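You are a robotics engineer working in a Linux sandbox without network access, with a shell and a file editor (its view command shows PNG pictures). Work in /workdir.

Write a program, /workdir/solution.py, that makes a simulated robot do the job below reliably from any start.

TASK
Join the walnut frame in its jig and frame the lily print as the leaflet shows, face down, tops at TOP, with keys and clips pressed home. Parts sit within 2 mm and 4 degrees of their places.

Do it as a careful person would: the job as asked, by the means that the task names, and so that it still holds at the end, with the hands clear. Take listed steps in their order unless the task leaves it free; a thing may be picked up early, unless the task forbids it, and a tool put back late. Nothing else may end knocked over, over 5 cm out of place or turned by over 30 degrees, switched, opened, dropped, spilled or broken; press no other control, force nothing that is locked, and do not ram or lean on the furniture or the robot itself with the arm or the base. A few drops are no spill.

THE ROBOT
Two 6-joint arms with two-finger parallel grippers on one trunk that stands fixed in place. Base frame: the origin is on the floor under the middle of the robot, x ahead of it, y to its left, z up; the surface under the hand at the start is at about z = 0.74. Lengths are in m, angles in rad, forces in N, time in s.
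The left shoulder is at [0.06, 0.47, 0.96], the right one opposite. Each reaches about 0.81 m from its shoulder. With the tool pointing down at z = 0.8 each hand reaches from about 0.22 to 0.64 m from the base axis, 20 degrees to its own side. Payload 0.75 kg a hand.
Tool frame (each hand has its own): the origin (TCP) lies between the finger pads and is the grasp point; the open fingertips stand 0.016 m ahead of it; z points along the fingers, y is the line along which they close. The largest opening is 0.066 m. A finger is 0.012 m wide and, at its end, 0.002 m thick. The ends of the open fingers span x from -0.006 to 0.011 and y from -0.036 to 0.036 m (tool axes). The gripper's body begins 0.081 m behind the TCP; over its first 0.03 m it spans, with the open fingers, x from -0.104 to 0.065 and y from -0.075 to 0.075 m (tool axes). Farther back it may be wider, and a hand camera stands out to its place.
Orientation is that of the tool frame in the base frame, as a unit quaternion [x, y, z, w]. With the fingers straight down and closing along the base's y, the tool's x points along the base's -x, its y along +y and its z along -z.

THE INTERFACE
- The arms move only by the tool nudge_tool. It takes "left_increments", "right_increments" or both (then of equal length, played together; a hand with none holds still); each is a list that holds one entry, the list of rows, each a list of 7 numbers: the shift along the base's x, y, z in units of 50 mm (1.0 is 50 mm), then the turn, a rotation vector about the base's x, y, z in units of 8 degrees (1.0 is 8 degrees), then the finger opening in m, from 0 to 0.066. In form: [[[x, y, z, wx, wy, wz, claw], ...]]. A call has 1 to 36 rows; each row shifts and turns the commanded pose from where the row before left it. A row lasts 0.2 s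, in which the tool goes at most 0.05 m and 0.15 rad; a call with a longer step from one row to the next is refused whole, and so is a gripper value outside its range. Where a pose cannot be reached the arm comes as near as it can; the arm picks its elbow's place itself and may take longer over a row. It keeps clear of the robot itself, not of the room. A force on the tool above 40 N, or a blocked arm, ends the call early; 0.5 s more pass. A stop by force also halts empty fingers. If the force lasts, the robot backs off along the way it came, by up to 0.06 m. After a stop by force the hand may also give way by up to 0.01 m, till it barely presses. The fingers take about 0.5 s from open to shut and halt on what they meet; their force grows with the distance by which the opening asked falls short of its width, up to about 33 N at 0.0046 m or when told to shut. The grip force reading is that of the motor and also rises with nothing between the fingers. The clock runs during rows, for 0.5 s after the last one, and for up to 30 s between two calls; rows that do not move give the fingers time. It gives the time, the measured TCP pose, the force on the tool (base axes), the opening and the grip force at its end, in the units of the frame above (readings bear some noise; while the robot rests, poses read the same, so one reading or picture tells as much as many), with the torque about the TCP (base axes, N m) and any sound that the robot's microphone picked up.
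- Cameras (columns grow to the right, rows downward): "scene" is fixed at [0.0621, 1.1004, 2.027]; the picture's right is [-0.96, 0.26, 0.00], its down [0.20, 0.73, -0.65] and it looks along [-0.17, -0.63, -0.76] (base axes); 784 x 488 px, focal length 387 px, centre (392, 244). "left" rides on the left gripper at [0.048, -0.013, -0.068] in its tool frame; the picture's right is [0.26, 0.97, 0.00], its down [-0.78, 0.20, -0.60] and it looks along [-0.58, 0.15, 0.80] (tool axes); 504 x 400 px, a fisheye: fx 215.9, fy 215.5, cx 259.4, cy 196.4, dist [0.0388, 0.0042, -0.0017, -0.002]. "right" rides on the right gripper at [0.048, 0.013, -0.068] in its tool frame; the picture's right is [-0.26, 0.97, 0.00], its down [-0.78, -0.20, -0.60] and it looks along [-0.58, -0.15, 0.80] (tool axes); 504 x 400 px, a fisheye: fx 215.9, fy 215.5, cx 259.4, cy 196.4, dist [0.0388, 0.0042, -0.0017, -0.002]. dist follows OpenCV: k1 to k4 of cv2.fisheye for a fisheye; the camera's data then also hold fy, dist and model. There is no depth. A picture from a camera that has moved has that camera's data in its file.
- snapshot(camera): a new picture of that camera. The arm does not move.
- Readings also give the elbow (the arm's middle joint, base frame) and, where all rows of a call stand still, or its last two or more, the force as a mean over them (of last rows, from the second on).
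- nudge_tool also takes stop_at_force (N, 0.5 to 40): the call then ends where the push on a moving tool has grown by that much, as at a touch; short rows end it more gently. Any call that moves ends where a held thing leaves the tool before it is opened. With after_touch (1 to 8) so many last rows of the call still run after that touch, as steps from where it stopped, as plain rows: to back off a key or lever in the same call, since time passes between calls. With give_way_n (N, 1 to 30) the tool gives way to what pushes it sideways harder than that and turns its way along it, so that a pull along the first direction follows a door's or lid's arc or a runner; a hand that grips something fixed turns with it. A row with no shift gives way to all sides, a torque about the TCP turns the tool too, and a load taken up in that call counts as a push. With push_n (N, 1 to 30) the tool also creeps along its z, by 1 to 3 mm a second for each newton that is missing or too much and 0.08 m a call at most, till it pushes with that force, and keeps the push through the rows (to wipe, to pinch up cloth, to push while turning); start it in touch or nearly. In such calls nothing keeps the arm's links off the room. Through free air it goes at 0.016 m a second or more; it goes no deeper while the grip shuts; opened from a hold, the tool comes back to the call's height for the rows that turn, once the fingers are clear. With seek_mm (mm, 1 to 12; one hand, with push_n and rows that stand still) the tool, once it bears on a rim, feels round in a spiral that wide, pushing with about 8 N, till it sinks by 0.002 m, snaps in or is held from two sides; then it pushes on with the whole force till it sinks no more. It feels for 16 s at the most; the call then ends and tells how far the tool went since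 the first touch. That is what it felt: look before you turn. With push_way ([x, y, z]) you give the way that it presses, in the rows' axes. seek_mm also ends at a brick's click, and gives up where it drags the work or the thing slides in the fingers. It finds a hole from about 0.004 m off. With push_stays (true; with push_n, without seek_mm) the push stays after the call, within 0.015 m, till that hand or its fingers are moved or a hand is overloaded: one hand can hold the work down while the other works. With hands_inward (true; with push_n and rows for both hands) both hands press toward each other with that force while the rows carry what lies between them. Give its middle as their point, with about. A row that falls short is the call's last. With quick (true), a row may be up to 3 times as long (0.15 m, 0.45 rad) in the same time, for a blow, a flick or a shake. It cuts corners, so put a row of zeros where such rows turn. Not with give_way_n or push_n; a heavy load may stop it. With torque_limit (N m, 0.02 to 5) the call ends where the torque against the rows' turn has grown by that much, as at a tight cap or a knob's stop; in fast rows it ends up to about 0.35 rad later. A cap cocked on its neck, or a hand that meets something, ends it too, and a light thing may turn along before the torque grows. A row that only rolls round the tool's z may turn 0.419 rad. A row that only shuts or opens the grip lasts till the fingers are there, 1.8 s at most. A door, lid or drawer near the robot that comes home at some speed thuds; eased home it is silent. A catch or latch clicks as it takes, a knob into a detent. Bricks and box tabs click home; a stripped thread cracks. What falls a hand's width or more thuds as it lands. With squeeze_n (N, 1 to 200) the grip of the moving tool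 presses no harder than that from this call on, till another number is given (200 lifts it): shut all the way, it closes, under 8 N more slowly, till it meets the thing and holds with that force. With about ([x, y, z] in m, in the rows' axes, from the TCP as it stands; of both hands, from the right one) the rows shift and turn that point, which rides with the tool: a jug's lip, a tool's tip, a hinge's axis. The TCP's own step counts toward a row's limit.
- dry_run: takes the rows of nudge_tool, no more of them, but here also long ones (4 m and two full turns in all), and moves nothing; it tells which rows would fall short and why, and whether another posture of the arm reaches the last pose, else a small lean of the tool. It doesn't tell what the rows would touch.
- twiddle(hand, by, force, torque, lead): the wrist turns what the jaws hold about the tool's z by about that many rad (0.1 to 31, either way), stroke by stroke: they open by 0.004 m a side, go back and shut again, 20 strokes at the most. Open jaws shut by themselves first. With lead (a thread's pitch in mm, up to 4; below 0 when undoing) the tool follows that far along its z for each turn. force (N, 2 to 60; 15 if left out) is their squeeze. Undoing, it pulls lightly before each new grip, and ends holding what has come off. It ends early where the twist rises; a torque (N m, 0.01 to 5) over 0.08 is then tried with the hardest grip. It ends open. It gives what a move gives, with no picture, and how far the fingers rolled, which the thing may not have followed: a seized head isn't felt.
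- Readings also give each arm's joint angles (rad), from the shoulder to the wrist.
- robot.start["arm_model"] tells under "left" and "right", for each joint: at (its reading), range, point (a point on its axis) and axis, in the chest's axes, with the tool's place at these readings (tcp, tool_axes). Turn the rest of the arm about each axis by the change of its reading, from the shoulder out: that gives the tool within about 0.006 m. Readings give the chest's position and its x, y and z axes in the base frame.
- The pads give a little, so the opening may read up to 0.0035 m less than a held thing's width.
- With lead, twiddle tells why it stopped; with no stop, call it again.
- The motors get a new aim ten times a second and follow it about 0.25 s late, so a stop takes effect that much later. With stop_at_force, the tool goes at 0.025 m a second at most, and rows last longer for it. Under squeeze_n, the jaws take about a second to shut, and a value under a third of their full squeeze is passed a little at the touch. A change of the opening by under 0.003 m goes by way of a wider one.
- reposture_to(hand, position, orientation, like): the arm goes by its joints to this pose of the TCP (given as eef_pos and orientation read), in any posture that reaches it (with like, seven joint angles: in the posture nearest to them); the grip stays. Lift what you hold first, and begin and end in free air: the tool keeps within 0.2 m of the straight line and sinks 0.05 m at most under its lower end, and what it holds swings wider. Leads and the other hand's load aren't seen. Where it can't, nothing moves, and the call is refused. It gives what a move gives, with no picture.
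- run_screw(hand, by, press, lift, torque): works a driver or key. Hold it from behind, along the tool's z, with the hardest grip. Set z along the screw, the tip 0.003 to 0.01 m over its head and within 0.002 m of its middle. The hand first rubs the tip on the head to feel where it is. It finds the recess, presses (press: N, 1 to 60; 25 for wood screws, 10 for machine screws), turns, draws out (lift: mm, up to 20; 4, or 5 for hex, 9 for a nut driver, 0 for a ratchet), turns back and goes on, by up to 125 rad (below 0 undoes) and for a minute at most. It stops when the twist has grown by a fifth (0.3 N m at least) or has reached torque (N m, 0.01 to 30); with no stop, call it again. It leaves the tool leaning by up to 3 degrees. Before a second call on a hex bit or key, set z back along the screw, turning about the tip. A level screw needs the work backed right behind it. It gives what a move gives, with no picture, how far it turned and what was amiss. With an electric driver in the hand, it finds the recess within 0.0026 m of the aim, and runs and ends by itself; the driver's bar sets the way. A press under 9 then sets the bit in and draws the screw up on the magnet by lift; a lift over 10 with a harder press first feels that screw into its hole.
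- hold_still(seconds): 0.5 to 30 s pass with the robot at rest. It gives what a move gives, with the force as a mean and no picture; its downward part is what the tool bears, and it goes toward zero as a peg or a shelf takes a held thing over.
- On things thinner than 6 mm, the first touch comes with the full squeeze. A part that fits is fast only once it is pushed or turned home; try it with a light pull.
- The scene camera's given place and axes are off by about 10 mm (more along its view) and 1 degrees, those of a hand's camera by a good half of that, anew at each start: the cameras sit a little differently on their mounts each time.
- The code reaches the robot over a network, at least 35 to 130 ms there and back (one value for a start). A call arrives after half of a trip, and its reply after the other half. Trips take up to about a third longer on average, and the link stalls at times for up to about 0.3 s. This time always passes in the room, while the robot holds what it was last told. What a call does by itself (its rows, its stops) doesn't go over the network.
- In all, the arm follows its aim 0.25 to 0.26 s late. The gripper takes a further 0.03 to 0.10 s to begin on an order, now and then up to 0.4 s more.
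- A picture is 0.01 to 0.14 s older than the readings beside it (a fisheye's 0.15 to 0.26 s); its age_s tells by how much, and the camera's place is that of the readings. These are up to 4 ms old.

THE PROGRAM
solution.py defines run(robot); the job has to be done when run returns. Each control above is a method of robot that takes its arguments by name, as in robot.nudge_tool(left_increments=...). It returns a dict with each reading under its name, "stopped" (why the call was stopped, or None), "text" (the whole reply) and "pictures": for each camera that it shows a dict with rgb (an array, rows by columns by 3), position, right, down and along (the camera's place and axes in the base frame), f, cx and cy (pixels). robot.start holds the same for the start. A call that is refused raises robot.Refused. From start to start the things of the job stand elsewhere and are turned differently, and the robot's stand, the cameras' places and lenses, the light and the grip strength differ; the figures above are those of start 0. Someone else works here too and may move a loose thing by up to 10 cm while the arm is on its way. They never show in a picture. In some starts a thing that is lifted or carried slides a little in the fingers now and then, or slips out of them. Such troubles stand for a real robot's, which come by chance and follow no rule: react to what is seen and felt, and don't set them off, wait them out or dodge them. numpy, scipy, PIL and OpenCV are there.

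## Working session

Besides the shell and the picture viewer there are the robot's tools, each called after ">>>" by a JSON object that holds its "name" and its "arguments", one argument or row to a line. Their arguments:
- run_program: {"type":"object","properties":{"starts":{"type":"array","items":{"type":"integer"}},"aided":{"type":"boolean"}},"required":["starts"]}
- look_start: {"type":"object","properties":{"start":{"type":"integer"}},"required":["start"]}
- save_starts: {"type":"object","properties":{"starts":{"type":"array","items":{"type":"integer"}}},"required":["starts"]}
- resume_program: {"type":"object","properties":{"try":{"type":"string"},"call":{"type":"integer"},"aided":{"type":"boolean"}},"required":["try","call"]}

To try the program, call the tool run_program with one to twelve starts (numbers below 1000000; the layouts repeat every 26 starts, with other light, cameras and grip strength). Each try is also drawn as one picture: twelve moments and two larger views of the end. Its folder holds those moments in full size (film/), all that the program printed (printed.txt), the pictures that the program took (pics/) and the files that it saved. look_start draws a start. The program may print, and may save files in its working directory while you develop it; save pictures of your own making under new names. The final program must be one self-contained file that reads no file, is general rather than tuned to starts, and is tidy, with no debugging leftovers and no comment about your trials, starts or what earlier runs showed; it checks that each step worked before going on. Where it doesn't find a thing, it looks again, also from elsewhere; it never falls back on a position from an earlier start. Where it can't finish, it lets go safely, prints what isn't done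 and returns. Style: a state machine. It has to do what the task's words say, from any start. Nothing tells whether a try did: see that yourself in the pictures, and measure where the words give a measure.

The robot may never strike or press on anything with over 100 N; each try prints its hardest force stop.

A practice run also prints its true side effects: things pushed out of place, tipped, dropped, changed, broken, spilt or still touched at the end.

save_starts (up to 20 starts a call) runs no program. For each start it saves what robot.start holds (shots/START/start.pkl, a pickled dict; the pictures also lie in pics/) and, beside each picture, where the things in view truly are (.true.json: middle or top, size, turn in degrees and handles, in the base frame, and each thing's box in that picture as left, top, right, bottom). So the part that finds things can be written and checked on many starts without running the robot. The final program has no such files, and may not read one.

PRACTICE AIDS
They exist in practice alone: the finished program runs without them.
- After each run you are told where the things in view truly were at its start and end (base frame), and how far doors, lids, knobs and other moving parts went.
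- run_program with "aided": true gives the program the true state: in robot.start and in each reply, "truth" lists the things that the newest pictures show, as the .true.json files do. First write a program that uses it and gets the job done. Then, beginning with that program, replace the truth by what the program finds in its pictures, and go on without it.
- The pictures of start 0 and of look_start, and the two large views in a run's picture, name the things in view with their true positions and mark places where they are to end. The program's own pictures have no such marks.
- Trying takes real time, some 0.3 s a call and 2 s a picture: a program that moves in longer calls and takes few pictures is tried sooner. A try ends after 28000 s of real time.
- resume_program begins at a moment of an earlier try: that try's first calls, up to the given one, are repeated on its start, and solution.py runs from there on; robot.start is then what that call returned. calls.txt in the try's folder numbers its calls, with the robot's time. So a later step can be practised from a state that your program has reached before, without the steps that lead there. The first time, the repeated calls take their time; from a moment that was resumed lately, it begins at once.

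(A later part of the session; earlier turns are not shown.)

```bash
cd /workdir; cat src/d_arm.py src/e_plan.py
```

```text
# -------------------------------------------------------------------- arms

class Setback(Exception):
    """A step did not work out; it may be tried again."""


class Arm:
    """One arm and its camera. Poses are true ones, joint angles are as the motors read them."""

    GIVE = np.array([14, 2.8, 2.1, 8, 6, 20]) * 1e-3         # rad by which a joint yields to 1 N m
    FRICTION = np.array([2, 6, 3, 2.5, 3, 2.5]) * 1e-3       # rad by which a joint trails its aim
    BINDING = np.array([0, 1.25, 1.5, 0, 0, 0]) * 1e-3       # and so much more per N m
    ROW_TIME, ROW_SHIFT, ROW_TURN = 0.2, 0.048, 8.3

    def __init__(self, robot, hand):
        self.robot, self.hand = robot, hand
        self.model = Kinematics(hand, robot.start)
        self.side = -self.model.side
        self.offsets, self.flex, self.base = np.zeros(6), np.zeros(6), pose()
        self.cast, self.snaps = np.zeros(3, np.float32), 0
        self.take(robot.start)
        self.opening = WIDE_OPEN
        picture = robot.start["pictures"][hand]
        self.lens = Lens(picture)
        self.mount = inv(self.model.forward(self.joints)) @ pose(picture["position"],
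                                                                 tool_axes(picture["along"], picture["down"]))
        self.aim = self.model.forward(self.at_ease(self.joints))

    def take(self, reply):
        self.reply = reply
        self.listen(reply)
        self.width = reply[self.hand + "_grip_width"]
        self.force = np.array(reply.get(self.hand + "_mean force", reply[self.hand + "_contact_force"]))
        # The tool's position reads more finely than the joints do.
        coarse = np.delete(reply[self.hand + "_joint angles"], 2)
        missing = reply[self.hand + "_eef_pos"] - self.model.forward(coarse)[:3, 3]
        J = self.model.jacobian(coarse)[:3]
        self.joints = coarse + J.T @ np.linalg.solve(J @ J.T + 0.002 * np.eye(3), missing)

    def listen(self, reply):
        self.snaps += any("heard" in line and ("snap" in line or "click" in line) for line in reply["text"].split("\n"))

    @property
    def tool(self):
        return self.tool_at(self.joints)

    def tool_at(self, joints):
        return self.base @ self.model.forward(joints + self.offsets + self.flex * self.model.loads(joints))

    def joints_for(self, T):
        """Joint angles for a tool pose; None where the arm cannot work in it."""
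        true = self.model.inverse(inv(self.base) @ T)
        if true is None:
            return None
        q = true - self.offsets
        q = q - self.flex * self.model.loads(q)
        within = (q > self.model.limits[:, 0] + 0.05) & (q < self.model.limits[:, 1] - 0.05)
        return q if within.all() and q[2] > 0.42 and q[4] > 0.3 else None

    def strain(self, T):
        """How awkward a pose is: 0 in the middle of the arm's range, 1 near its end."""
        q = self.joints_for(T)
        if q is None:
            return np.inf
        room = np.minimum(q - self.model.limits[:, 0], self.model.limits[:, 1] - q).min()
        return max((1.05 - q[2]) / 0.45, (0.8 - q[4]) / 0.35, (0.5 - room) / 0.32, 0) ** 2

    def at_ease(self, joints):
        """The aim at which the joints rest at these angles without straining against friction."""
        return joints - self.GIVE * self.model.loads(joints)

    def friction(self, joints):
        return self.FRICTION + self.BINDING * np.abs(self.model.loads(joints))

    def play(self, aims):
        """Sends the tool's aim through these poses, a row or more for each."""
        rows = []
        for aim in aims:
            distance, degrees = gap(self.aim, aim)
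            count = int(max(distance / self.ROW_SHIFT, degrees / self.ROW_TURN)) + 1
            step = difference(aim, self.aim) / count / np.repeat([0.05, np.radians(8)], 3)
            rows += [step.tolist() + [float(self.opening)]] * count
            self.aim = aim
        for first in range(0, len(rows), 36):
            self.take(self.robot.nudge_tool(**{self.hand + "_increments": [rows[first:first + 36]]}))
            if self.reply["stopped"] or "stopped in row" in self.reply["text"] or "out of reach" in self.reply["text"]:
                self.aim = self.model.forward(self.at_ease(self.joints))
                raise Setback("the %s arm was stopped on its way" % self.hand)

    def reset_aim(self):
        """In free air: tells the arm its aim outright, after calls that have moved it by themselves."""
        self.aim = self.model.forward(self.at_ease(self.joints))
        self.take(self.robot.reposture_to(hand=self.hand, position=self.aim[:3, 3].tolist(),
                                          orientation=Rotation.from_matrix(self.aim[:3, :3]).as_quat().tolist(),
                                          like=np.insert(self.joints, 2, 0).tolist()))

    def follow(self, path, speed):
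        """Runs along a dense list of joint angles, leading each joint by what its friction takes."""
        path = np.array(path)
        poses = [self.model.forward(q) for q in path]
        steps = np.array([gap(a, b) for a, b in zip(poses, poses[1:])])
        turns = np.maximum(np.radians(steps[:, 1]), 0.7 * np.abs(np.diff(path, axis=0)).max(axis=1))
        clock = np.r_[0, np.cumsum(np.maximum(steps[:, 0] / speed, turns / min(0.65, 6 * speed)) + 1e-9)]
        count = int(clock[-1] / self.ROW_TIME) + 3
        pace = np.minimum(np.minimum(np.arange(count) + 1, (count - np.arange(count) - 0.5) * 0.8), 2)
        times = np.cumsum(pace) / pace.sum() * clock[-1]
        lead, last, aims = np.zeros(6), path[0], []
        for q in np.array([np.interp(times, clock, joint) for joint in path.T]).T:
            lead, last = np.clip(lead + (q - last) / 0.002, -1, 1), q
            aims.append(self.model.forward(self.at_ease(q) + lead * self.friction(q)))
        self.play(aims + [aims[-1], self.model.forward(self.at_ease(path[-1]))])

    def straight(self, poses):
        """Joint angles along straight lines through the poses; None where the arm cannot follow."""
        path = [self.joints_for(poses[0])]
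        for A, B in zip(poses, poses[1:]):
            distance, degrees = gap(A, B)
            count = int(max(distance / 0.01, degrees / 4)) + 1
            path += [self.joints_for(between(A, B, (n + 1) / count)) for n in range(count)]
        path = path[1:] if path[0] is None else path
        if any(q is None for q in path) or np.abs(np.diff(path, axis=0)).max(initial=0) > 0.6:
            return None
        return path

    def line(self, *poses, speed=0.06):
        path = self.straight([self.tool, *poses])
        if path is None:
            raise Setback("the %s arm cannot reach that far" % self.hand)
        self.follow([self.joints] + path, speed)

    def rise(self, height):
        """Lifts the tool, drawing it toward the shoulder where the reach is short."""
        inward = unit((self.model.shoulder - self.tool[:3, 3]) * (1, 1, 0))
        stops = [shifted(self.tool, height * (Z + slant * inward)) for slant in (0, 0.3, 1)]
        self.line(next((T for T in stops if self.straight([self.tool, T])), stops[0]))

    def lead(self, goal):
        """What has to be added to the aim for the joints to get to the goal despite their friction."""
        return self.friction(goal) * np.clip((goal - self.joints) / 0.0015, -1, 1)

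    def jog(self, T, trim):
        """Takes a small step to pose T; the trim is added to the aim."""
        goal = self.joints_for(T)
        if goal is not None:
            ease = self.at_ease(goal)
            self.play([shifted(self.model.forward(q), trim) for q in (ease + 0.85 * self.lead(goal), ease)])

    def settle(self, T, across=0.7 * MM, up=1.5 * MM, point=TIP):
        """Works a point of the tool onto its place at pose T, in small corrections."""
        trim = np.zeros(3)
        for attempt in range(7):
            error = apply(T, point) - apply(self.tool, point)
            if max(norm(error[:2]) / across, abs(error[2]) / up) < 1 + 0.1 * attempt:
                break
            trim = np.clip(trim + 0.4 * error, -3 * MM, 3 * MM)
            self.jog(T, trim)

    def push(self, T, force, way=-Z, stride=4 * MM):
        """Advances along a way to pose T against a resistance of up to about a force; gives the distance left."""
        strain, left = 0, (T - self.tool)[:3, 3] @ way
        for step in range(25):
            before, wished = left, max(left - stride, 0)
            goal = self.joints_for(shifted(T, -wished * way))
            if goal is None or left < 0.7 * MM:
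                break
            levers = way @ self.model.jacobian(goal)[:3]
            aim = self.model.forward(self.at_ease(goal) + self.lead(goal) + strain * self.GIVE * levers)
            self.play([between(self.aim, aim, 0.7), aim])
            left = (T - self.tool)[:3, 3] @ way
            strain = np.clip(strain + (left - wished) / (self.GIVE @ levers ** 2), 0, force)
            if step and strain == force and before - left < MM:
                break
        return left

    def feel_in(self, T, offsets, depth):
        """Dabs lightly at one offset from pose T after another; tells whether the tool sank to within a depth of T."""
        trim = np.zeros(3)

        def step(offset, up, drive):
            height = (self.tool - T)[2, 3]
            aim = shifted(T, (*offset, height + up))
            trim[2] = -drive
            self.jog(aim, trim)
            trim[:] = np.clip(trim + 0.3 * (aim - self.tool)[:3, 3], -2 * MM, 2 * MM)
            return height - (self.tool - T)[2, 3]

        for number, offset in enumerate(offsets):
            if number:
                step(offset, 2 * MM, 0)
            stalls = 0
            while stalls < 3:
                stalls += step(offset, -3 * MM, (1.5 + stalls) * MM) < 0.7 * MM
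                if (self.tool - T)[2, 3] < depth:
                    return True
        return False

    def drag(self, by):
        """Shifts the tool against a resistance, each step making up for what the last one fell short."""
        start, count = self.tool[:3, 3], int(norm(by) / 0.02) + 1
        for share in [*np.arange(1, count + 1) / count, 1]:
            step = start + share * by - self.tool[:3, 3]
            self.play([shifted(self.aim, step * n / 4) for n in (1, 2, 3, 4)])

    def set_opening(self, opening):
        self.opening = opening
        self.play([self.aim] * (int(abs(opening - self.width) / 0.03) + 1))

    def look(self):
        reply = self.robot.snapshot(camera=self.hand)
        self.listen(reply)
        return View(reply["pictures"][self.hand]["rgb"], self)


class Calibration:
    """Finds by how much an arm's readings are off, from sightings of slabs that lie flat on the bench."""

    SPREAD = np.r_[[0.03] * 3, [0.07] * 3,                     # joint offsets
                   1e-6, 0.0015, 0.002, 0.008, 0.008, 1e-6,    # bending under the links' weight
                   0.005, 0.005, 0.003, 0.006, 0.006, 1e-6]    # pose of the shoulder

    def __init__(self, arm, views):
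        self.arm = arm
        self.mount, certainty = fit_mount(views, arm.mount)
        arm.mount = self.mount
        self.prior = block_diag(np.diag(1 / self.SPREAD ** 2), certainty)
        self.values = np.zeros(24)
        self.sightings, self.places = [], []

    def add(self, view, fit, place):
        """Notes a fit of slab number `place`, or of a new slab if that is None, and returns its number."""
        if place is None:
            place = len(self.places)
            self.places.append(flat(*fit.pose[:2, 3], TABLE, heading(fit.pose)))
        shake = self.twists(np.eye(3), view.camera[:3, 3], fit.pose[:3, 3]) * spread(0.5, 0.5, 0.1, 0.1)
        self.sightings.append((view.joints, inv(view.camera) @ fit.pose, place,
                               np.linalg.inv(2 * fit.covariance + shake @ shake.T)))
        return place

    @staticmethod
    def twists(axes, origin, point):
        """How a pose at the point moves with shifts along, and turns about, axes through the origin."""
        return np.block([[axes, np.cross(axes.T, point - origin).T], [np.zeros_like(axes), axes]])

    def motion(self, joints, point):
        """How a pose that rides with the camera moves with each calibration value."""
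        arm, loads = self.arm, self.arm.model.loads(joints)
        tool, origins, axes = arm.model.frames(joints + arm.offsets + arm.flex * loads)
        by_joint = np.vstack([np.cross(axes, point - origins).T, axes.T])
        return np.hstack([by_joint, by_joint * loads, self.twists(np.eye(3), arm.model.shoulder, point),
                          self.twists(tool[:3, :3], (tool @ arm.mount)[:3, 3], point)])

    def solve(self):
        arm, size = self.arm, 24 + 3 * len(self.places)
        for robust in (1e4, 200, 30, 30):
            H, g = np.eye(size), np.zeros(size)
            H[:24, :24], g[:24] = self.prior, self.prior @ self.values
            self.misfits = []
            for joints, seen, place, information in self.sightings:
                tool = arm.tool_at(joints)
                slab = tool @ arm.mount @ seen
                error = difference(slab, self.places[place])
                J = np.zeros((6, size))
                J[:, :24] = self.motion(joints, slab[:3, 3])
                J[[0, 1, 5], 24 + 3 * place + np.arange(3)] = -1
                self.misfits.append(error @ information @ error)
                weighted = J.T @ information / (1 + self.misfits[-1] / robust)
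                H, g = H + weighted @ J, g + weighted @ error
                # The fingertips lie within some millimetres of where they are read.
                J = self.motion(joints, tool[:3, 3])[:3, :18]
                weighted = J.T / (0.004 ** 2 * len(self.sightings))
                H[:18, :18] += weighted @ J
                g[:18] += weighted @ (tool - arm.model.forward(joints))[:3, 3]
            step = -np.linalg.solve(H, g)
            self.values += step[:24]
            self.places = [nudged(T, np.r_[by[:2], 0, 0, 0, by[2]]) for T, by in zip(self.places, step[24:].reshape(-1, 3))]
            arm.offsets, arm.flex = self.values[:6].copy(), self.values[6:12].copy()
            arm.base = nudged(pose(arm.model.shoulder), self.values[12:18]) @ pose(-arm.model.shoulder)
            arm.mount = nudged(self.mount, self.values[18:])


# ---------------------------------------------------------------- planning

DOWN = np.diag([-1.0, 1.0, -1.0])


def separation(a, A, b, B, limit):
    """About how far two shapes at poses A and B are apart, up to a limit."""
    if norm(apply(A, a.middle) - apply(B, b.middle)) > a.radius + b.radius + limit:
        return limit
    T = inv(B) @ A
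    corners = apply(T, a.vertices)
    if (corners.min(axis=0) > b.high + limit).any() or (corners.max(axis=0) < b.low - limit).any():
        return limit
    return min(b.distance(apply(T, a.skin), limit), a.distance(apply(inv(T), b.skin), limit))


def hand_at(T, opening, load):
    """The bodies that make up a hand with its load."""
    fingers = [Body(FINGERS[side], T @ pose(Y * side * opening / 2)) for side in (1, -1)]
    return fingers + [Body(PALM, T)] + ([Body(load.shape, T @ load.pose)] if load else [])


def clearance(T, opening, obstacles, load=None, limit=0.02):
    """The room that a hand at pose T, with its load, has to the bench and the obstacles."""
    room = limit
    for shape, at in hand_at(T, opening, load):
        margin = 6 * MM * (shape is PALM)
        room = min(room, apply(at, shape.vertices)[:, 2].min() - TABLE - margin)
        for other in obstacles:
            if room < 0:
                return room
            room = min(room, separation(shape, at, *other, room + margin) - margin)
    return room


def viewpoint(arm, target, distance, lean, swing=0, roll=0):
    """The tool pose that shows the target just beside the fingertips.

    The tool leans away from the shoulder, is swung about the target and rolled about itself (degrees)."""
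    out = target - arm.model.shoulder
    R = turn(Z, np.degrees(np.arctan2(out[1], out[0])) + swing) @ turn(Y, -lean) @ DOWN @ turn(Z, roll)
    return pose(target - R @ (arm.mount[:3, 3] + distance * unit((-0.2, 0, 1))), R)


def raised(arm, T, height):
    """Joint angles for the pose lifted to a height, drawn toward the shoulder as far as need be."""
    inward = unit((arm.model.shoulder - T[:3, 3]) * (1, 1, 0))
    for share, back in product((1, 0.6), (0, 0.03, 0.06, 0.1, 0.15)):
        q = arm.joints_for(shifted(T, Z * share * max(height - T[2, 3], 0) + back * inward))
        if q is not None:
            return q
    return arm.joints


def routes(arm, goal):
    """Lists of joint angles to pass through on the way to the goal, the simplest first."""
    start = arm.tool
    top = max(start[2, 3], goal[2, 3])
    yield []
    for lift in (0, 0.04, 0.09, 0.15, 0.22):
        yield [raised(arm, T, top + lift) for T in (start, goal)]
    chance = np.random.default_rng(0)
    for _ in range(60):
        height = chance.uniform(top, max(top, TABLE + 0.4))
        ends = [raised(arm, shifted(T, -T[:3, 2] * chance.uniform(0, 0.1) - T[:3, 3] * chance.uniform(0, (0.1, 0.2, 0))), height)
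                for T in (start, goal)]
        middle = np.mean(ends, axis=0) + chance.normal((0, -0.3, 0.3, 0, 0, 0), (0.2, 0.15, 0.15, 0.2, 0.15, 0))
        if arm.joints_for(arm.tool_at(middle)) is not None:
            yield [ends[0], middle, ends[1]]


def route(arm, goal, obstacles, load=None):
    """A dense, rounded path of joint angles to the goal that keeps clear of the obstacles."""
    end, start = arm.joints_for(goal), arm.tool
    if end is None:
        return None
    opening = max(arm.opening, arm.width)
    ends = [(T, clearance(T, opening, obstacles, load)) for T in (start, goal)]

    def free(q):
        T = arm.tool_at(q)
        needed = min([0.016] + [room + 0.25 * gap(T, at)[0] for at, room in ends]) - 2 * MM
        forearm = np.linspace(*arm.model.frames(q)[1][2:4], 12)
        return (clearance(T, opening, obstacles, load, max(needed, 0) + MM) >= needed
                and all(other.shape.distance(apply(inv(other.pose), forearm), 0.05) > 0.045 for other in obstacles))

    for stops in routes(arm, goal):
        stops = [arm.joints, *stops, end]
        path = np.vstack([np.linspace(a, b, int(norm((b - a) * (0.55, 0.55, 0.3, 0.25, 0.25, 0.1)) / 0.008) + 2)
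                          for a, b in zip(stops, stops[1:])])
        for _ in range(8):
            path[1:-1] = (path[:-2] + path[1:-1] + path[2:]) / 3
        if all(free(q) for first in (4, 0, 2, 6) for q in path[first:-1:8]):
            return path
    return None


Grasp = namedtuple("Grasp", "tool width cost")                         # the tool's pose in the part's frame
Move = namedtuple("Move", "cost arm grasp approach opening target")    # approach: that pose before the fingers shut


def pinches(closing, width, tilts, tip, straight=-Z, cost=0):
    """Grasps that close along one of a part's axes; tip gives the fingertips' place (mm) for the tool's axes."""
    turns = [turn(closing, tilt) @ tool_axes(straight, sign * closing) for sign in (1, -1) for tilt in tilts]
    return [Grasp(pose(np.multiply(tip(R), MM) - R @ TIP, R), width * MM, cost) for R in turns]


def tip_above(height, x=0.0):
    """Puts the fingertips' lowest corner at a height."""
    return lambda R: (x, 0, height + 4.85 * abs(R[2, 0]))


FITTING_GRASPS = {
    **{shape: pinches(Z, 2 * shape.high[2] / MM, range(-50, 51, 10), lambda R: (-62, 0, 0), X) for shape in SHEETS},
    RAIL: pinches(Y, 34, range(-42, 43, 6), tip_above(7.8)),
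    KEY: pinches(X, 18, range(-36, 37, 6), tip_above(-0.5)) + pinches(X, 18, range(-18, 19, 6), tip_above(3.7), cost=1),
    CLIP: (pinches(Y, 7.4, range(-42, 43, 6), tip_above(4.6, 0.8))
           + pinches(X, 13.1, range(-42, 43, 6), tip_above(3.8, 0.8), cost=0.8)),
}
TURNING_GRASPS = {
    RAIL: [],
    KEY: (pinches(X, 18, range(0, 360, 9), lambda R: -R[:, 2])
          + pinches(Y, 12, range(-18, 19, 6), tip_above(-5), cost=2)
          + pinches(Z, 16, range(0, 360, 9), lambda R: R[:, 2], straight=X)),
    CLIP: (pinches(X, 13.1, (-58, -54, -50, 50, 54, 58), lambda R: (0.8, -R[1, 2], 7))
           + pinches(X, 30.7, range(90, 271, 9), lambda R: (8.45, 0, 1) + 3 * R[:, 2])),
}


def backed(T, distance):
    return shifted(T, -distance * T[:3, 2])


def effort(arm, T):
    """How awkward it is to work at a pose: infinite out of reach."""
    return arm.strain(T) + (angle(T[:3, 2], -Z) / 40) ** 2 if T[2, 2] < -0.45 else np.inf


def pickups(arms, part, grasps, obstacles):
    """The ways to take hold of a part, as moves that lack a target.

    Where reach is short the fingers meet the part askew, and it aligns itself as they shut."""
    for arm, grasp in product(arms, grasps):
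        approaches = [(turned_about(grasp.tool, apply(grasp.tool, TIP), turn(grasp.tool[:3, 0], skew)), grasp.cost + (skew / 6) ** 2)
                      for skew in ((0, 4, -4, 8, -8, 11, -11, 14, -14) if part.shape in SHEETS else (0,))]
        cost, approach = min(((effort(arm, part.pose @ at) + extra, at) for at, extra in approaches
                              if part.pose[2, :3] @ at[:3, 2] < -0.45
                              and arm.strain(shifted(part.pose @ at, 0.04 * Z)) < 1.7),
                             key=lambda pair: pair[0], default=(np.inf, pose()))
        T = part.pose @ approach
        if cost < np.inf and arm.straight([backed(T, 0.035), T, shifted(T, 0.04 * Z)]):
            room, opening = -1, 0
            for play in np.array([16, 12] if part.shape in SHEETS else [8, 5, 3, 2]) * MM:
                if room < play:
                    here = min(clearance(backed(T, back), grasp.width + 2 * play, obstacles, limit=play) for back in (0, 0.015))
                    room, opening = max((room, opening), (round(here, 4), grasp.width + 2 * play))
            room = min(room, clearance(T, grasp.width, obstacles, limit=8 * MM)) if room > 0 else room
            if room > 0.3 * MM:
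                yield Move(cost + 2 * MM / room, arm, grasp, approach, opening, None)


def moves(pickups, targets, obstacles):
    """The ways to bring a part to one of the targets, the easiest first."""
    options = [move._replace(cost=move.cost + target.cost + 1.5 * effort(move.arm, target.pose @ move.grasp.tool), target=target)
               for move in pickups for target in targets]
    for move in sorted((move for move in options if move.cost < np.inf), key=lambda move: move.cost):
        T = move.target.pose @ move.grasp.tool
        if (clearance(T, move.grasp.width + 6 * MM, obstacles, limit=MM) > 0.3 * MM
                and move.arm.straight([shifted(T, 0.05 * Z), T, backed(T, 0.03)])):
            yield move
```

```bash
cd /workdir; cat src/g_bench.py; cat mock.py
```

```text
# --------------------------------------------------------------- the bench

def around(shape, T):
    return [Body(shape, flat(0, 0, 0, -90 * quarter) @ T) for quarter in range(4)]


# Where the parts belong, in the jig's frame. Key n joins rails n and n + 1; clip n sits in rail n.
RAIL_SEATS = around(RAIL, flat(-90.5 * MM, 0, 16 * MM, -90))
KEY_SEATS = around(KEY, flat(-91.5 * MM, 91.5 * MM, 32 * MM, 45))
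SHEET_SEATS = [Body(shape, pose(Z * height * MM)) for shape, height in ((PANE, 32), (PRINT, 34.5), (BACK, 37.8))]
CLIP_SEATS = around(CLIP, flat(-94 * MM, 0, 40 * MM))
RACKED = [(seat.shape, pose((slot * MM, 0, 90.5 * MM), turn(Y, 90))) for seat, slot in zip(SHEET_SEATS, SLOTS)]

TRUNK = Shape([block(-200, 175, -650, 650, 600, 885), block(-60, 40, -50, 50, 885, 1500),
               block(-60, 170, 380, 560, 885, 1000), block(-60, 170, -560, -380, 885, 1000)], 60)
UNEXPLORED = Shape([block(200, 900, -700, 700, 0, 185)], 60)
LEAFLET_ZONE = Shape([block(225, 600, -270, 270, 0, 280)], 40)
WALL = Shape([block(-300, 600, -900, -605, 0, 800)], 60)
FLOOR = Shape([block(-900, 0, -900, 900, -740, -739)], 900)

CLOSE_UPS = [(0.115, 35, -25), (0.115, 35, 55), (0.115, 18, 15)]    # distance, lean and swing

Target = namedtuple("Target", "pose seat local cost")    # local: the pose in the frame of the seat, if there is one


class Bench:
    """What is known about the things on the bench, and the looking that keeps it up to date."""

    def __init__(self, robot):
        self.arms = self.left, self.right = [Arm(robot, hand) for hand in HANDS]
        self.first_views = {arm: [View(robot.start["pictures"][arm.hand]["rgb"], arm)] for arm in self.arms}
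        self.fixtures = [Body(TRUNK, pose())]
        self.unexplored = [Body(UNEXPLORED, pose(Z * TABLE))]
        self.jig = self.home = self.edge = None
        self.boards, self.loose, self.fitted, self.sockets = {}, [], {}, {}
        self.lost, self.decoys = [], []    # where parts went missing, and where sightings came to nothing
        self.loads = dict.fromkeys(self.arms)

    def frame(self, but=()):
        """The parts that are fitted so far."""
        return [Body(seat.shape, self.jig.pose @ at) for seat, at in self.fitted.items() if seat not in but]

    def things(self, but=None):
        jig = [self.jig, *self.frame()] if self.jig else []
        return [body for body in jig + [*self.boards.values(), *self.loose, *self.fixtures, *self.unexplored]
                if body is not but]

    def other(self, arm):
        return self.left if arm is self.right else self.right

    def grounded(self, part):
        """The part, set onto what it lies on if it was measured a little above or within that."""
        room = min([apply(part.pose, part.shape.vertices)[:, 2].min() - TABLE]
                   + [separation(*part, *body, 4 * MM) for body in self.things(part)])
        return Body(part.shape, shifted(part.pose, -room * Z if abs(room) < 3.5 * MM else 0 * Z))

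    def nearer_arm(self, point):
        return self.left if point[1] > self.home[1, 3] + 0.12 else self.right

    # Getting about

    def travel(self, arm, T):
        other = self.other(arm)
        path = route(arm, T, self.things() + hand_at(other.tool, other.width, self.loads[other]), self.loads[arm])
        if path is not None:
            arm.follow(path, 0.15 if self.loads[arm] else 0.22)
        return path is not None

    def park(self, arm):
        T = pose((0.3, 0.44 * arm.side, TABLE + 0.27), DOWN)
        if not self.loads[arm] and gap(arm.tool, T)[0] > 0.06 and not self.travel(arm, T):
            raise Setback("the %s arm finds no way back" % arm.hand)

    def go(self, arm, T):
        self.park(self.other(arm))
        arm.reset_aim()
        if not self.travel(arm, T):
            raise Setback("the %s arm finds no way" % arm.hand)

    def view(self, arm, target, distance, lean, swing=0, roll=0, but=None):
        """A picture of a point from about the wished viewpoint; None if the hand finds no place there."""
        self.park(self.other(arm))
        obstacles = self.things()
        screens = [body for body in self.things(but) if body.shape in (PRINT, BACK) and norm(body.middle - target) > 0.1]
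        options = sorted(product((0, 1, 2, 4), (0, 1, -1, 2, -2, 3), (0, -1, 1, -2, 2)), key=norm)
        for farther, steeper, aside in options:
            T = viewpoint(arm, target, distance + 0.015 * farther, lean + 8 * steeper, swing + 12 * aside, roll)
            eye = apply(T, arm.mount[:3, 3])
            if (arm.strain(T) < 1.3 and clearance(T, arm.opening, obstacles, self.loads[arm]) > 0.012
                    and not (but and any(shape.hides(apply(inv(at), eye), apply(inv(at), [target])) for shape, at in screens))
                    and self.travel(arm, T)):
                return arm.look()
        return None

    def views(self, arm, target, wishes, but=None):
        views = [view for view in (self.view(arm, target, *wish, but=but) for wish in wishes) if view]
        if not views:
            raise Setback("the %s hand cannot get a look" % arm.hand)
        return views

    # Getting to know the place

    def calibrate(self, arm):
        """Finds the jig, and uses it as a gauge for the arm and its camera."""
        self.park(arm)
        self.first_views[arm].append(arm.look())
        middle, calibration, views = np.array([0.5, 0, TABLE]), None, []
        for swing, roll in ((0, -35), (0, 35), (20, 0), (-20, -70)):
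            view = self.views(arm, middle, [(0.4, 25, swing * arm.side, roll * arm.side)])[0]
            calibration = calibration or Calibration(arm, self.first_views[arm] + [view])
            view.locate()
            fit = find_jig(view, middle)
            if fit.score > 0.55:
                break
        else:
            raise Setback("the jig is not to be seen")
        calibration.add(view, fit, None)
        calibration.solve()
        jig = calibration.places[0]
        self.unexplored = [Body(Shape([block(-250, 250, -600, 150, 0, 55), block(-50, 250, 190, 600, 0, 185)], 60), jig),
                           Body(LEAFLET_ZONE, jig)]
        for wish in ((0.3, 35, 35, 80), (0.22, 30, 0, 110), (0.2, 55), (0.18, 30), (0.22, 30, 0, -110),
                     (0.3, 35, -35, -80), (0.36, 35)):
            view = self.view(arm, jig[:3, 3], *wish)
            if view:
                fit = max((refit(JIG, T, [view], spread(20, 20, 5, 5)) for T in (jig, align_slab(view, JIG, jig))),
                          key=lambda fit: fit.score)
                if fit.score > 0.5:
                    calibration.add(view, fit, 0)
                    calibration.solve()
                    jig = calibration.places[0]
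                    views.append(view)
        if len(views) < 4:
            raise Setback("the jig was not seen well enough")
        for view in views:
            view.locate()
        jig = top_side(views, jig)
        if self.jig:
            arm.base = self.jig.pose @ inv(jig) @ arm.base
        else:
            self.jig, self.home, self.edge = Body(JIG, jig), jig, bench_edge(views, jig)
            self.fixtures += [Body(zone, pose(jig[:3, 3])) for zone in (LEAFLET_ZONE, WALL)]

    def off_limits(self):
        return [self.jig, Body(FLOOR, pose(X * (self.edge + 0.005))), *self.fixtures]

    def survey_right(self):
        x, y = self.home[:2, 3]
        views = [self.view(self.right, np.array([x, y - aside, TABLE]), *wish) for aside, *wish in
                 ((0.24, 0.36, 15, -20), (0.43, 0.36, 15), (0.44, 0.28, 10, 0, 90), (0.24, 0.28, 15, 0, 100))]
        views = [view for view in views if view]
        tray = find_board(TRAY, views, np.array([x, y - 0.3]), self.off_limits())
        if tray.score > 0.45:
            self.boards[TRAY] = Body(TRAY, tray.pose)
        return views

    def survey_left(self):
        x, y = self.home[:2, 3]
        views = [self.view(self.left, np.array([x + ahead, y + aside, TABLE]), *wish) for ahead, aside, *wish in
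                 ((0.04, 0.31, 0.34, 15, 0, 90), (-0.12, 0.22, 0.3, 10, 20), (-0.12, 0.4, 0.3, 10, 10),
                  (-0.1, 0.31, 0.24, 35, 20), (0.04, 0.31, 0.34, 15, 0, -90))]
        views = [view for view in views if view]
        racked = [sheet for sheet, seat in zip(RACKED, SHEET_SEATS) if seat not in self.fitted]
        board = find_board(BOARD, views, np.array([x, y + 0.3]), self.off_limits(), racked[-2:])
        if board.score < 0.4:
            raise Setback("the sheet board is not to be seen")
        self.boards[BOARD] = Body(BOARD, board.pose)
        self.loose = [body for body in self.loose if body.shape not in SHEETS]
        self.loose += [Body(shape, board.pose @ at) for shape, at in racked]
        return views

    def survey_spot(self, point):
        return self.views(self.nearer_arm(point), np.r_[point[:2], TABLE],
                          [(0.3, 15, -30, 20), (0.3, 15, 30, 60), (0.26, 35, 10)])

    def note_parts(self, shape, views):
        """Adds the loose parts of one kind that the views show."""
        seated = [body for body in self.frame() if body.shape is shape]
        if shape is RAIL:
            middle = np.mean([view.on_level(view.lens.centre - (0, 90), TABLE) for view in views], axis=0)
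            found = find_rails(views, middle, self.off_limits()[1:] + seated)
        else:
            x, y = self.home[:2, 3]
            spots = find_spots(shape, views, lambda p: self.edge < p[0] < x + 0.22 and abs(p[1] - y) < 0.6)
            found = [Body(shape, pose(spot - shape.middle)) for spot in spots]
        known = seated + [body for body in self.loose if body.shape is shape]
        found = [body for body in found if all(norm(body.middle - other.middle) > 0.015 for other in known)]
        found.sort(key=lambda body: sum(norm(body.middle - decoy) < 0.02 for decoy in self.decoys))
        self.loose += found[:4 - len(known)]

    # Looking closely

    def study(self, arm, part):
        """Measures a loose part's pose with the camera of the arm that is to take it."""
        if part.shape is RAIL:
            views = self.views(arm, part.middle, [(0.2, 20, -20, 20), (0.19, 15, 30, 40)], part)
            fit = fit_rail(part.pose, views)
            found = fit.score > 0.45
        elif part.shape in SHEETS:
            return self.track_board(self.views(arm, self.boards[BOARD].middle, [(0.3, 20, 0, 60)]))
        else:
            views = self.views(arm, part.middle, CLOSE_UPS, part)
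            fits = find_small_part(part.shape, views, part.middle)
            fit, found = fits[0] if fits else None, bool(fits) and fits[0].score > 0.35
        if not found:
            self.loose.remove(part)
            self.decoys.append(part.middle)
            self.lost.append(part.middle)
            raise Setback("a part is not where it was")
        part.pose = fit.pose

    def track_board(self, views):
        """Measures the sheet board's pose; the sheets in its slots go with it."""
        board, sheets = self.boards[BOARD], [body for body in self.loose if body.shape in SHEETS]
        fit = refit(BOARD, levelled(board.pose, TABLE), views, spread(10, 1, 0.1, 3),
                    [body for body in sheets if body.shape is not PANE])
        if fit.score < 0.3:
            self.loose = [body for body in self.loose if body not in sheets]
            raise Setback("the sheet board is not where it was")
        for body in sheets + [board]:
            body.pose = fit.pose @ inv(board.pose) @ body.pose

    def hiders(self, view):
        load = self.loads[view.arm]
        return [Body(load.shape, view.tool @ load.pose)] if load and load.shape is not PANE else []

    def track_socket(self, view, seat):
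        """Measures where the hole for a key or clip is."""
        fit = refit(SOCKETS[seat.shape], self.place_of(seat), [view], spread(3, 1e-3, 1e-3, 0.2), self.hiders(view),
                    good=0.6, nudges=[(x, y, 0, 0, 0, 0) for x, y in arc(0, 0, 2.5 * MM, range(0, 360, 60))])
        if fit.score > 0.3:
            self.sockets[seat] = inv(self.jig.pose) @ fit.pose

    def track_jig(self, views):
        """Measures the jig's pose as it is seen from these views; once the rails are in, by the frame."""
        hiders = [body for view in views for body in self.hiders(view)]
        if RAIL_SEATS[-1] in self.fitted:
            shape, hiders = FRAME, hiders + [self.jig, *self.frame(RAIL_SEATS + KEY_SEATS + SHEET_SEATS[:1])]
        else:
            shape, hiders = JIG, hiders + self.frame()
        fit = refit(shape, levelled(self.jig.pose, TABLE), views, spread(10, 0.1, 1e-3, 4), hiders)
        if fit.score < 0.35:
            raise Setback("the jig is not where it was")
        self.jig.pose = fit.pose

    def find_jig_again(self):
        """Looks for the jig from above, in case it has been moved."""
        views = self.views(self.right, self.jig.middle, [(0.3, 25, 0, 35)])
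        try:
            self.track_jig(views)
        except Setback:
            fit = find_jig(views[0], self.jig.middle)
            turns = [levelled(fit.pose, TABLE) @ flat(0, 0, 0, degrees) for degrees in (0, 90, 180, 270)]
            if fit.score > 0.3:
                self.jig.pose = min(turns, key=lambda T: gap(T, self.jig.pose)[1])
            self.track_jig(views)

    def check_rail(self, arm, seat):
        """Tells whether a rail lies flat in its place."""
        views = self.views(arm, self.place_of(seat)[:3, 3], [(0.2, 25)])
        self.track_jig(views)
        place = self.place_of(seat)
        fit = Fit(RAIL, place, views, spread(3, 1e-3, 1e-3, 1), (4, 3, 2, 1.5, 1.5), [self.jig, *self.frame([seat])], RAIL.tint)
        return fit.score > 0.42 and gap(fit.pose, place)[0] < 4 * MM

    def check_key(self, arm, seat):
        """Tells whether a key stands or lies in its socket."""
        view = self.views(arm, self.place_of(seat)[:3, 3], [(0.13, 25)])[0]
        self.track_jig([view])
        return max(view.overlap(stub, self.place_of(seat) @ pose((x, y, 0))) for stub in KEY_STUBS
                   for x, y in [(0, 0)] + arc(0, 0, 1.5 * MM, range(0, 360, 60))) > 0.7

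    def check_clip(self, arm, seat):
        """Tells whether a clip stands in its hole with its tongue straight inward."""
        clip = Body(CLIP, self.place_of(seat))
        views = self.views(arm, clip.middle, CLOSE_UPS, clip)
        self.track_jig(views)
        fits = find_small_part(CLIP, views, clip.middle)
        off = inv(self.place_of(seat)) @ fits[0].pose if fits else pose(X)
        return norm(off[:2, 3]) < 3 * MM and off[2, 3] < 4.5 * MM and angle(off[:3, 2], Z) < 12 and abs(heading(off)) < 3.3

    def track_load(self, arm, view):
        """Measures how a part sits in the fingers, in which it may have slid and turned."""
        load, axes = self.loads[arm], view.tool[:3, :3]
        guess = view.tool @ load.pose

        def slides(shifts, turns):
            return [np.r_[axes @ (x, 0, z) * MM, axes @ (*by, 0)] for x, z in shifts for by in turns]

        if load.shape is RAIL:
            nudges = slides(((0, 0), (0, 4), (-4, 0), (4, 2), (0, 9), (-8, 2), (8, 2)),
                            ((0, 0), (0, -0.15), (0, 0.15), (-0.15, 0), (0.15, 0)))
            fit = refit(RAIL, guess, [view], np.r_[5 * MM, 0.5 * MM, 3 * MM, np.radians([4, 12, 2])], good=0.8,
                        nudges=nudges[1:], axes=view.tool)
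            seen = fit.score > 0.3
        else:
            freedom = np.r_[1.5 * MM, 0.15 * MM, 0.5 * MM, np.radians([0.2, 2, 0.2])]
            fits = [Fit(load.shape, nudged(guess, by), [view], freedom, (5, 4, 3, 2, 1.5), tint=load.shape.tint, axes=view.tool)
                    for by in slides(product((0, -4, 4), (0, 3.5)), ((0, 0), (0, -0.3), (0, 0.3)))]
            fit = max(fits, key=lambda fit: view.overlap(load.shape, fit.pose) + 0.3 * fit.score
                      - np.dot(gap(fit.pose, guess), (20, 0.002)))
            seen = view.overlap(load.shape, fit.pose) > 0.4
        if not seen:
            raise Setback("a part is not in the fingers as it should be")
        load.pose = inv(view.tool) @ fit.pose

    def watch_sheet(self, arm, empty):
        """Measures how a sheet sits in the fingers, by what it has changed in the other hand's picture."""
        view, load = empty.arm.look(), self.loads[arm]
        view.compare(empty)
        guess = arm.tool @ load.pose
        slides = [difference(shifted(turned_about(guess, arm.tool[:3, 3], turn(guess[:3, 2], degrees)), down * guess[:3, 0]), guess)
                  for down in (0, 0.008) for degrees in (4, -4, 0, 8, -8, 13, -13)]
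        fit = refit(load.shape, guess, [view], spread(10, 4, 3, 8), good=0.66, nudges=slides, axes=guess)
        if fit.score < 0.45:
            raise Setback("a sheet is not in the fingers as it should be")
        load.pose = inv(arm.tool) @ fit.pose

    def place_of(self, seat):
        return self.jig.pose @ self.sockets.get(seat, seat.pose)
from off import *
import traceback
NAMES={globals()[n]:n for n in 'FRAME JIG RAIL KEY CLIP BOARD TRAY PANE PRINT BACK TRUNK LEAFLET_ZONE WALL'.split()}
def truths(n):
    f=f'/workdir/shots/{n}/all.json'
    if os.path.exists(f): return json.load(open(f))
    out=[];S=[json.load(open(g)) for g in glob.glob(f'/workdir/shots/{n}/pics/*.true.json')]
    for d in sorted(glob.glob(f'/workdir/runs/*_start{n}/views.pkl')):
        L=load(d.split('/')[-2]);S+=[e['truth'] for e in L if e.get('truth') and e['t']<125]
    for d in S:
        for x in (d.get('things',d) if isinstance(d,dict) else d):
            if not any(y['name']==x['name'] and (norm(np.subtract(y['centre'],x['centre']))<.012 or x['name'].split()[-1] not in('rail','key','clip')) for y in out): out.append(x)
    json.dump(out,open(f,'w'));return out
CLOCK=[0];VERB=[0]
def say(*a):
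    if VERB[0]: print('%4.0f'%CLOCK[0],*[round(float(x),2) if isinstance(x,float) else x for x in a])
def _follow(s,path,speed):
    P_=[s.model.forward(q) for q in path];CLOCK[0]+=1.3+sum(max(gap(a,b)[0]/speed,np.radians(gap(a,b)[1])/.65) for a,b in zip(P_,P_[1:]));s.joints=np.array(path[-1])
def _to(s,T,*a,**k):
    q=s.joints_for(T);CLOCK[0]+=2
    if q is not None: s.joints=q
    return True
def _push(s,T,force,**k):
    w=sys._getframe(1).f_code.co_name;_to(s,shifted(T,Z*{'touch':.012,'put_down':.02}.get(w,max(0,(s.tool-T)[2,3]))));return 0
def _open(s,o):
    s.opening=s.width=o;l=sys._getframe(1).f_locals
    if o==0 and 'grasp' in l: s.width=l['grasp'].width
_f0=_follow
def _follow2(s,*a):
    if s.opening or sys._getframe(2).f_code.co_name=='go' and sys._getframe(3).f_code.co_name=='touch': s.width=s.opening
    _f0(s,*a)
class V:
    def __init__(s,a): s.arm=a;s.tool=a.tool;s.camera=a.tool@a.mount
    def overlap(s,*a): return 1
    def compare(s,*a): pass
class Fit_:
    def __init__(s,shape,guess,*a,**k): s.pose=guess;s.score=.9;s.count=100
Arm.follow=_follow2;Arm.settle=Arm.feel_in=_to;Arm.push=_push;Arm.set_opening=_open;Arm.reset_aim=Arm.play=lambda *a:None;Arm.look=lambda s:V(s);Arm.drag=lambda s,by:_to(s,shifted(s.tool,by))
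import off
off.Fit=Fit_;off.fit_rail=lambda g,*a:Fit_(0,g)
off.find_small_part=lambda *a:[Fit_(0,(lambda l:l.get('part') or l.get('clip'))(dict(sys._getframe(1).f_locals)).pose)]
SB=[]
def _sb(s,m): Exception.__init__(s,m);SB.append(m+' '+'/'.join(sys._getframe(i).f_code.co_name for i in(2,3,4)));say('SETBACK',SB[-1])
Setback.__init__=_sb
_plan=Job.plan;PL=[]
def _p(s,part,*a):
    t=time.process_time()
    try: m=_plan(s,part,*a)
    except Setback: SB[-1]+=' '+NAMES[part.shape]+P(part.pose);raise
    PL.append(NAMES[part.shape][0].lower()+('%.0f'%m.cost if m.target.seat else '.'))
    say('PLAN',NAMES[part.shape],P(part.pose),m.arm.hand,'cost',m.cost,'w %.0f/%.0f'%(m.grasp.width*1e3,m.opening*1e3),'lean %.0f>%.0f'%tuple(angle((T@m.grasp.tool)[:3,2],-Z) for T in(part.pose,m.target.pose)),'seat',ALLSEATS.index(m.target.seat) if m.target.seat else P(m.target.pose),'%.1fs'%(time.process_time()-t));return m
Job.plan=_p
def world(n,seed=0):
    rng=np.random.default_rng(seed);job=job_from('028_start%d/ck_0.pkl'%(0,2,3,4,9,20)[(n+seed)%6]);T_=truths(n);get=lambda w:[x for x in T_ if w in x['name']]
    pane=get('pane')[0];J=get('jig');B=flat(*pane['centre'][:2],TABLE,pane['yaw']+90)@pose(-2*MM*X)
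    jig=flat(*J[0]['centre'][:2],TABLE,J[0]['yaw']+90) if J else flat(round(B[0,3]/.05)*.05,B[1,3]-.315,TABLE)
    job.jig=Body(JIG,jig);job.home=jig;job.edge=jig[0,3]-.22;job.fixtures=job.fixtures[:1]+[Body(z,pose(jig[:3,3])) for z in(LEAFLET_ZONE,WALL)]
    job.boards={BOARD:Body(BOARD,B)}
    for x in get('moulding'): job.boards[TRAY]=Body(TRAY,flat(*x['centre'][:2],TABLE,x['yaw']+90))
    if TRAY not in job.boards:
        Rl=[x for x in get('rail') if x['tilt']==0 and x['centre'][2]>.76];c=np.mean([x['centre'] for x in Rl],0);job.boards[TRAY]=Body(TRAY,flat(c[0],min(c[1],jig[1,3]-.3),TABLE,(Rl[0]['yaw']+90)%180-90))
    job.loose=[Body(s,B@at) for s,at in RACKED]
    for w,S,dy in(('rail',RAIL,0),('key',KEY,-135),('clip',CLIP,90)):
        for x in get(w)[:4]:
            best=None
            for phi in (range(0,360,10) if x['tilt'] else [0]):
              for yaw in (range(0,360,30) if x['tilt']>40 else [x['yaw']+dy]):
                R=turn(Z,yaw)@turn(turn(Z,phi)@X,x['tilt']);v=S.vertices@R.T;T=pose(np.array(x['centre'])-R@S.middle,R);T[2,3]=max(x['foot_top_z'][0],TABLE)-v[:,2].min()
                e=abs(np.ptp(v[:,2])-np.ptp(x['foot_top_z']))+max(0,-min(separation(S,T,*b,MM) for b in job.things()))+rng.random()*3e-4
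                if S is CLIP and x['tilt'] in(17,100): e+=.01*min(angle(R[2],r[2]) for r,_ in RESTS[CLIP])
                if best is None or e<best[0]: best=e,T
            job.loose.append(Body(S,best[1]))
        for k in range(4-len(get(w))): job.loose.append(Body(S,B@flat(-.0668,-.075+.05*k,.0195,0)))
    rng.shuffle(job.loose);return job
def go(n,seed=0,todo=None):
    job=world(n,seed);CLOCK[0]=0;SB.clear();PL.clear();t=time.time()
    class R: Refused=KeyError
    f=Framer(R,job);f.troubles=(Setback,);f.calibrated=list(job.arms)
    off.print=lambda *a:None
    if todo: SEATS[:]=[s for s in ALLSEATS if s.shape in todo]
    try: f.run(State.CHOOSE)
    except Exception: print(n,' '.join(traceback.format_exc()[-300:].split()))
    print(n,'done',len(f.secured),'%.0fs cpu %.0f'%(CLOCK[0],time.time()-t),''.join(PL),dict(Counter(SB)) or '',flush=True);return job,f
if __name__=='__main__':
    VERB[0]='v' in sys.argv;off.PATIENCE=8
    for a in sys.argv[1:]:
        if a!='v': go(int(a)%26,int(a)//26)
```

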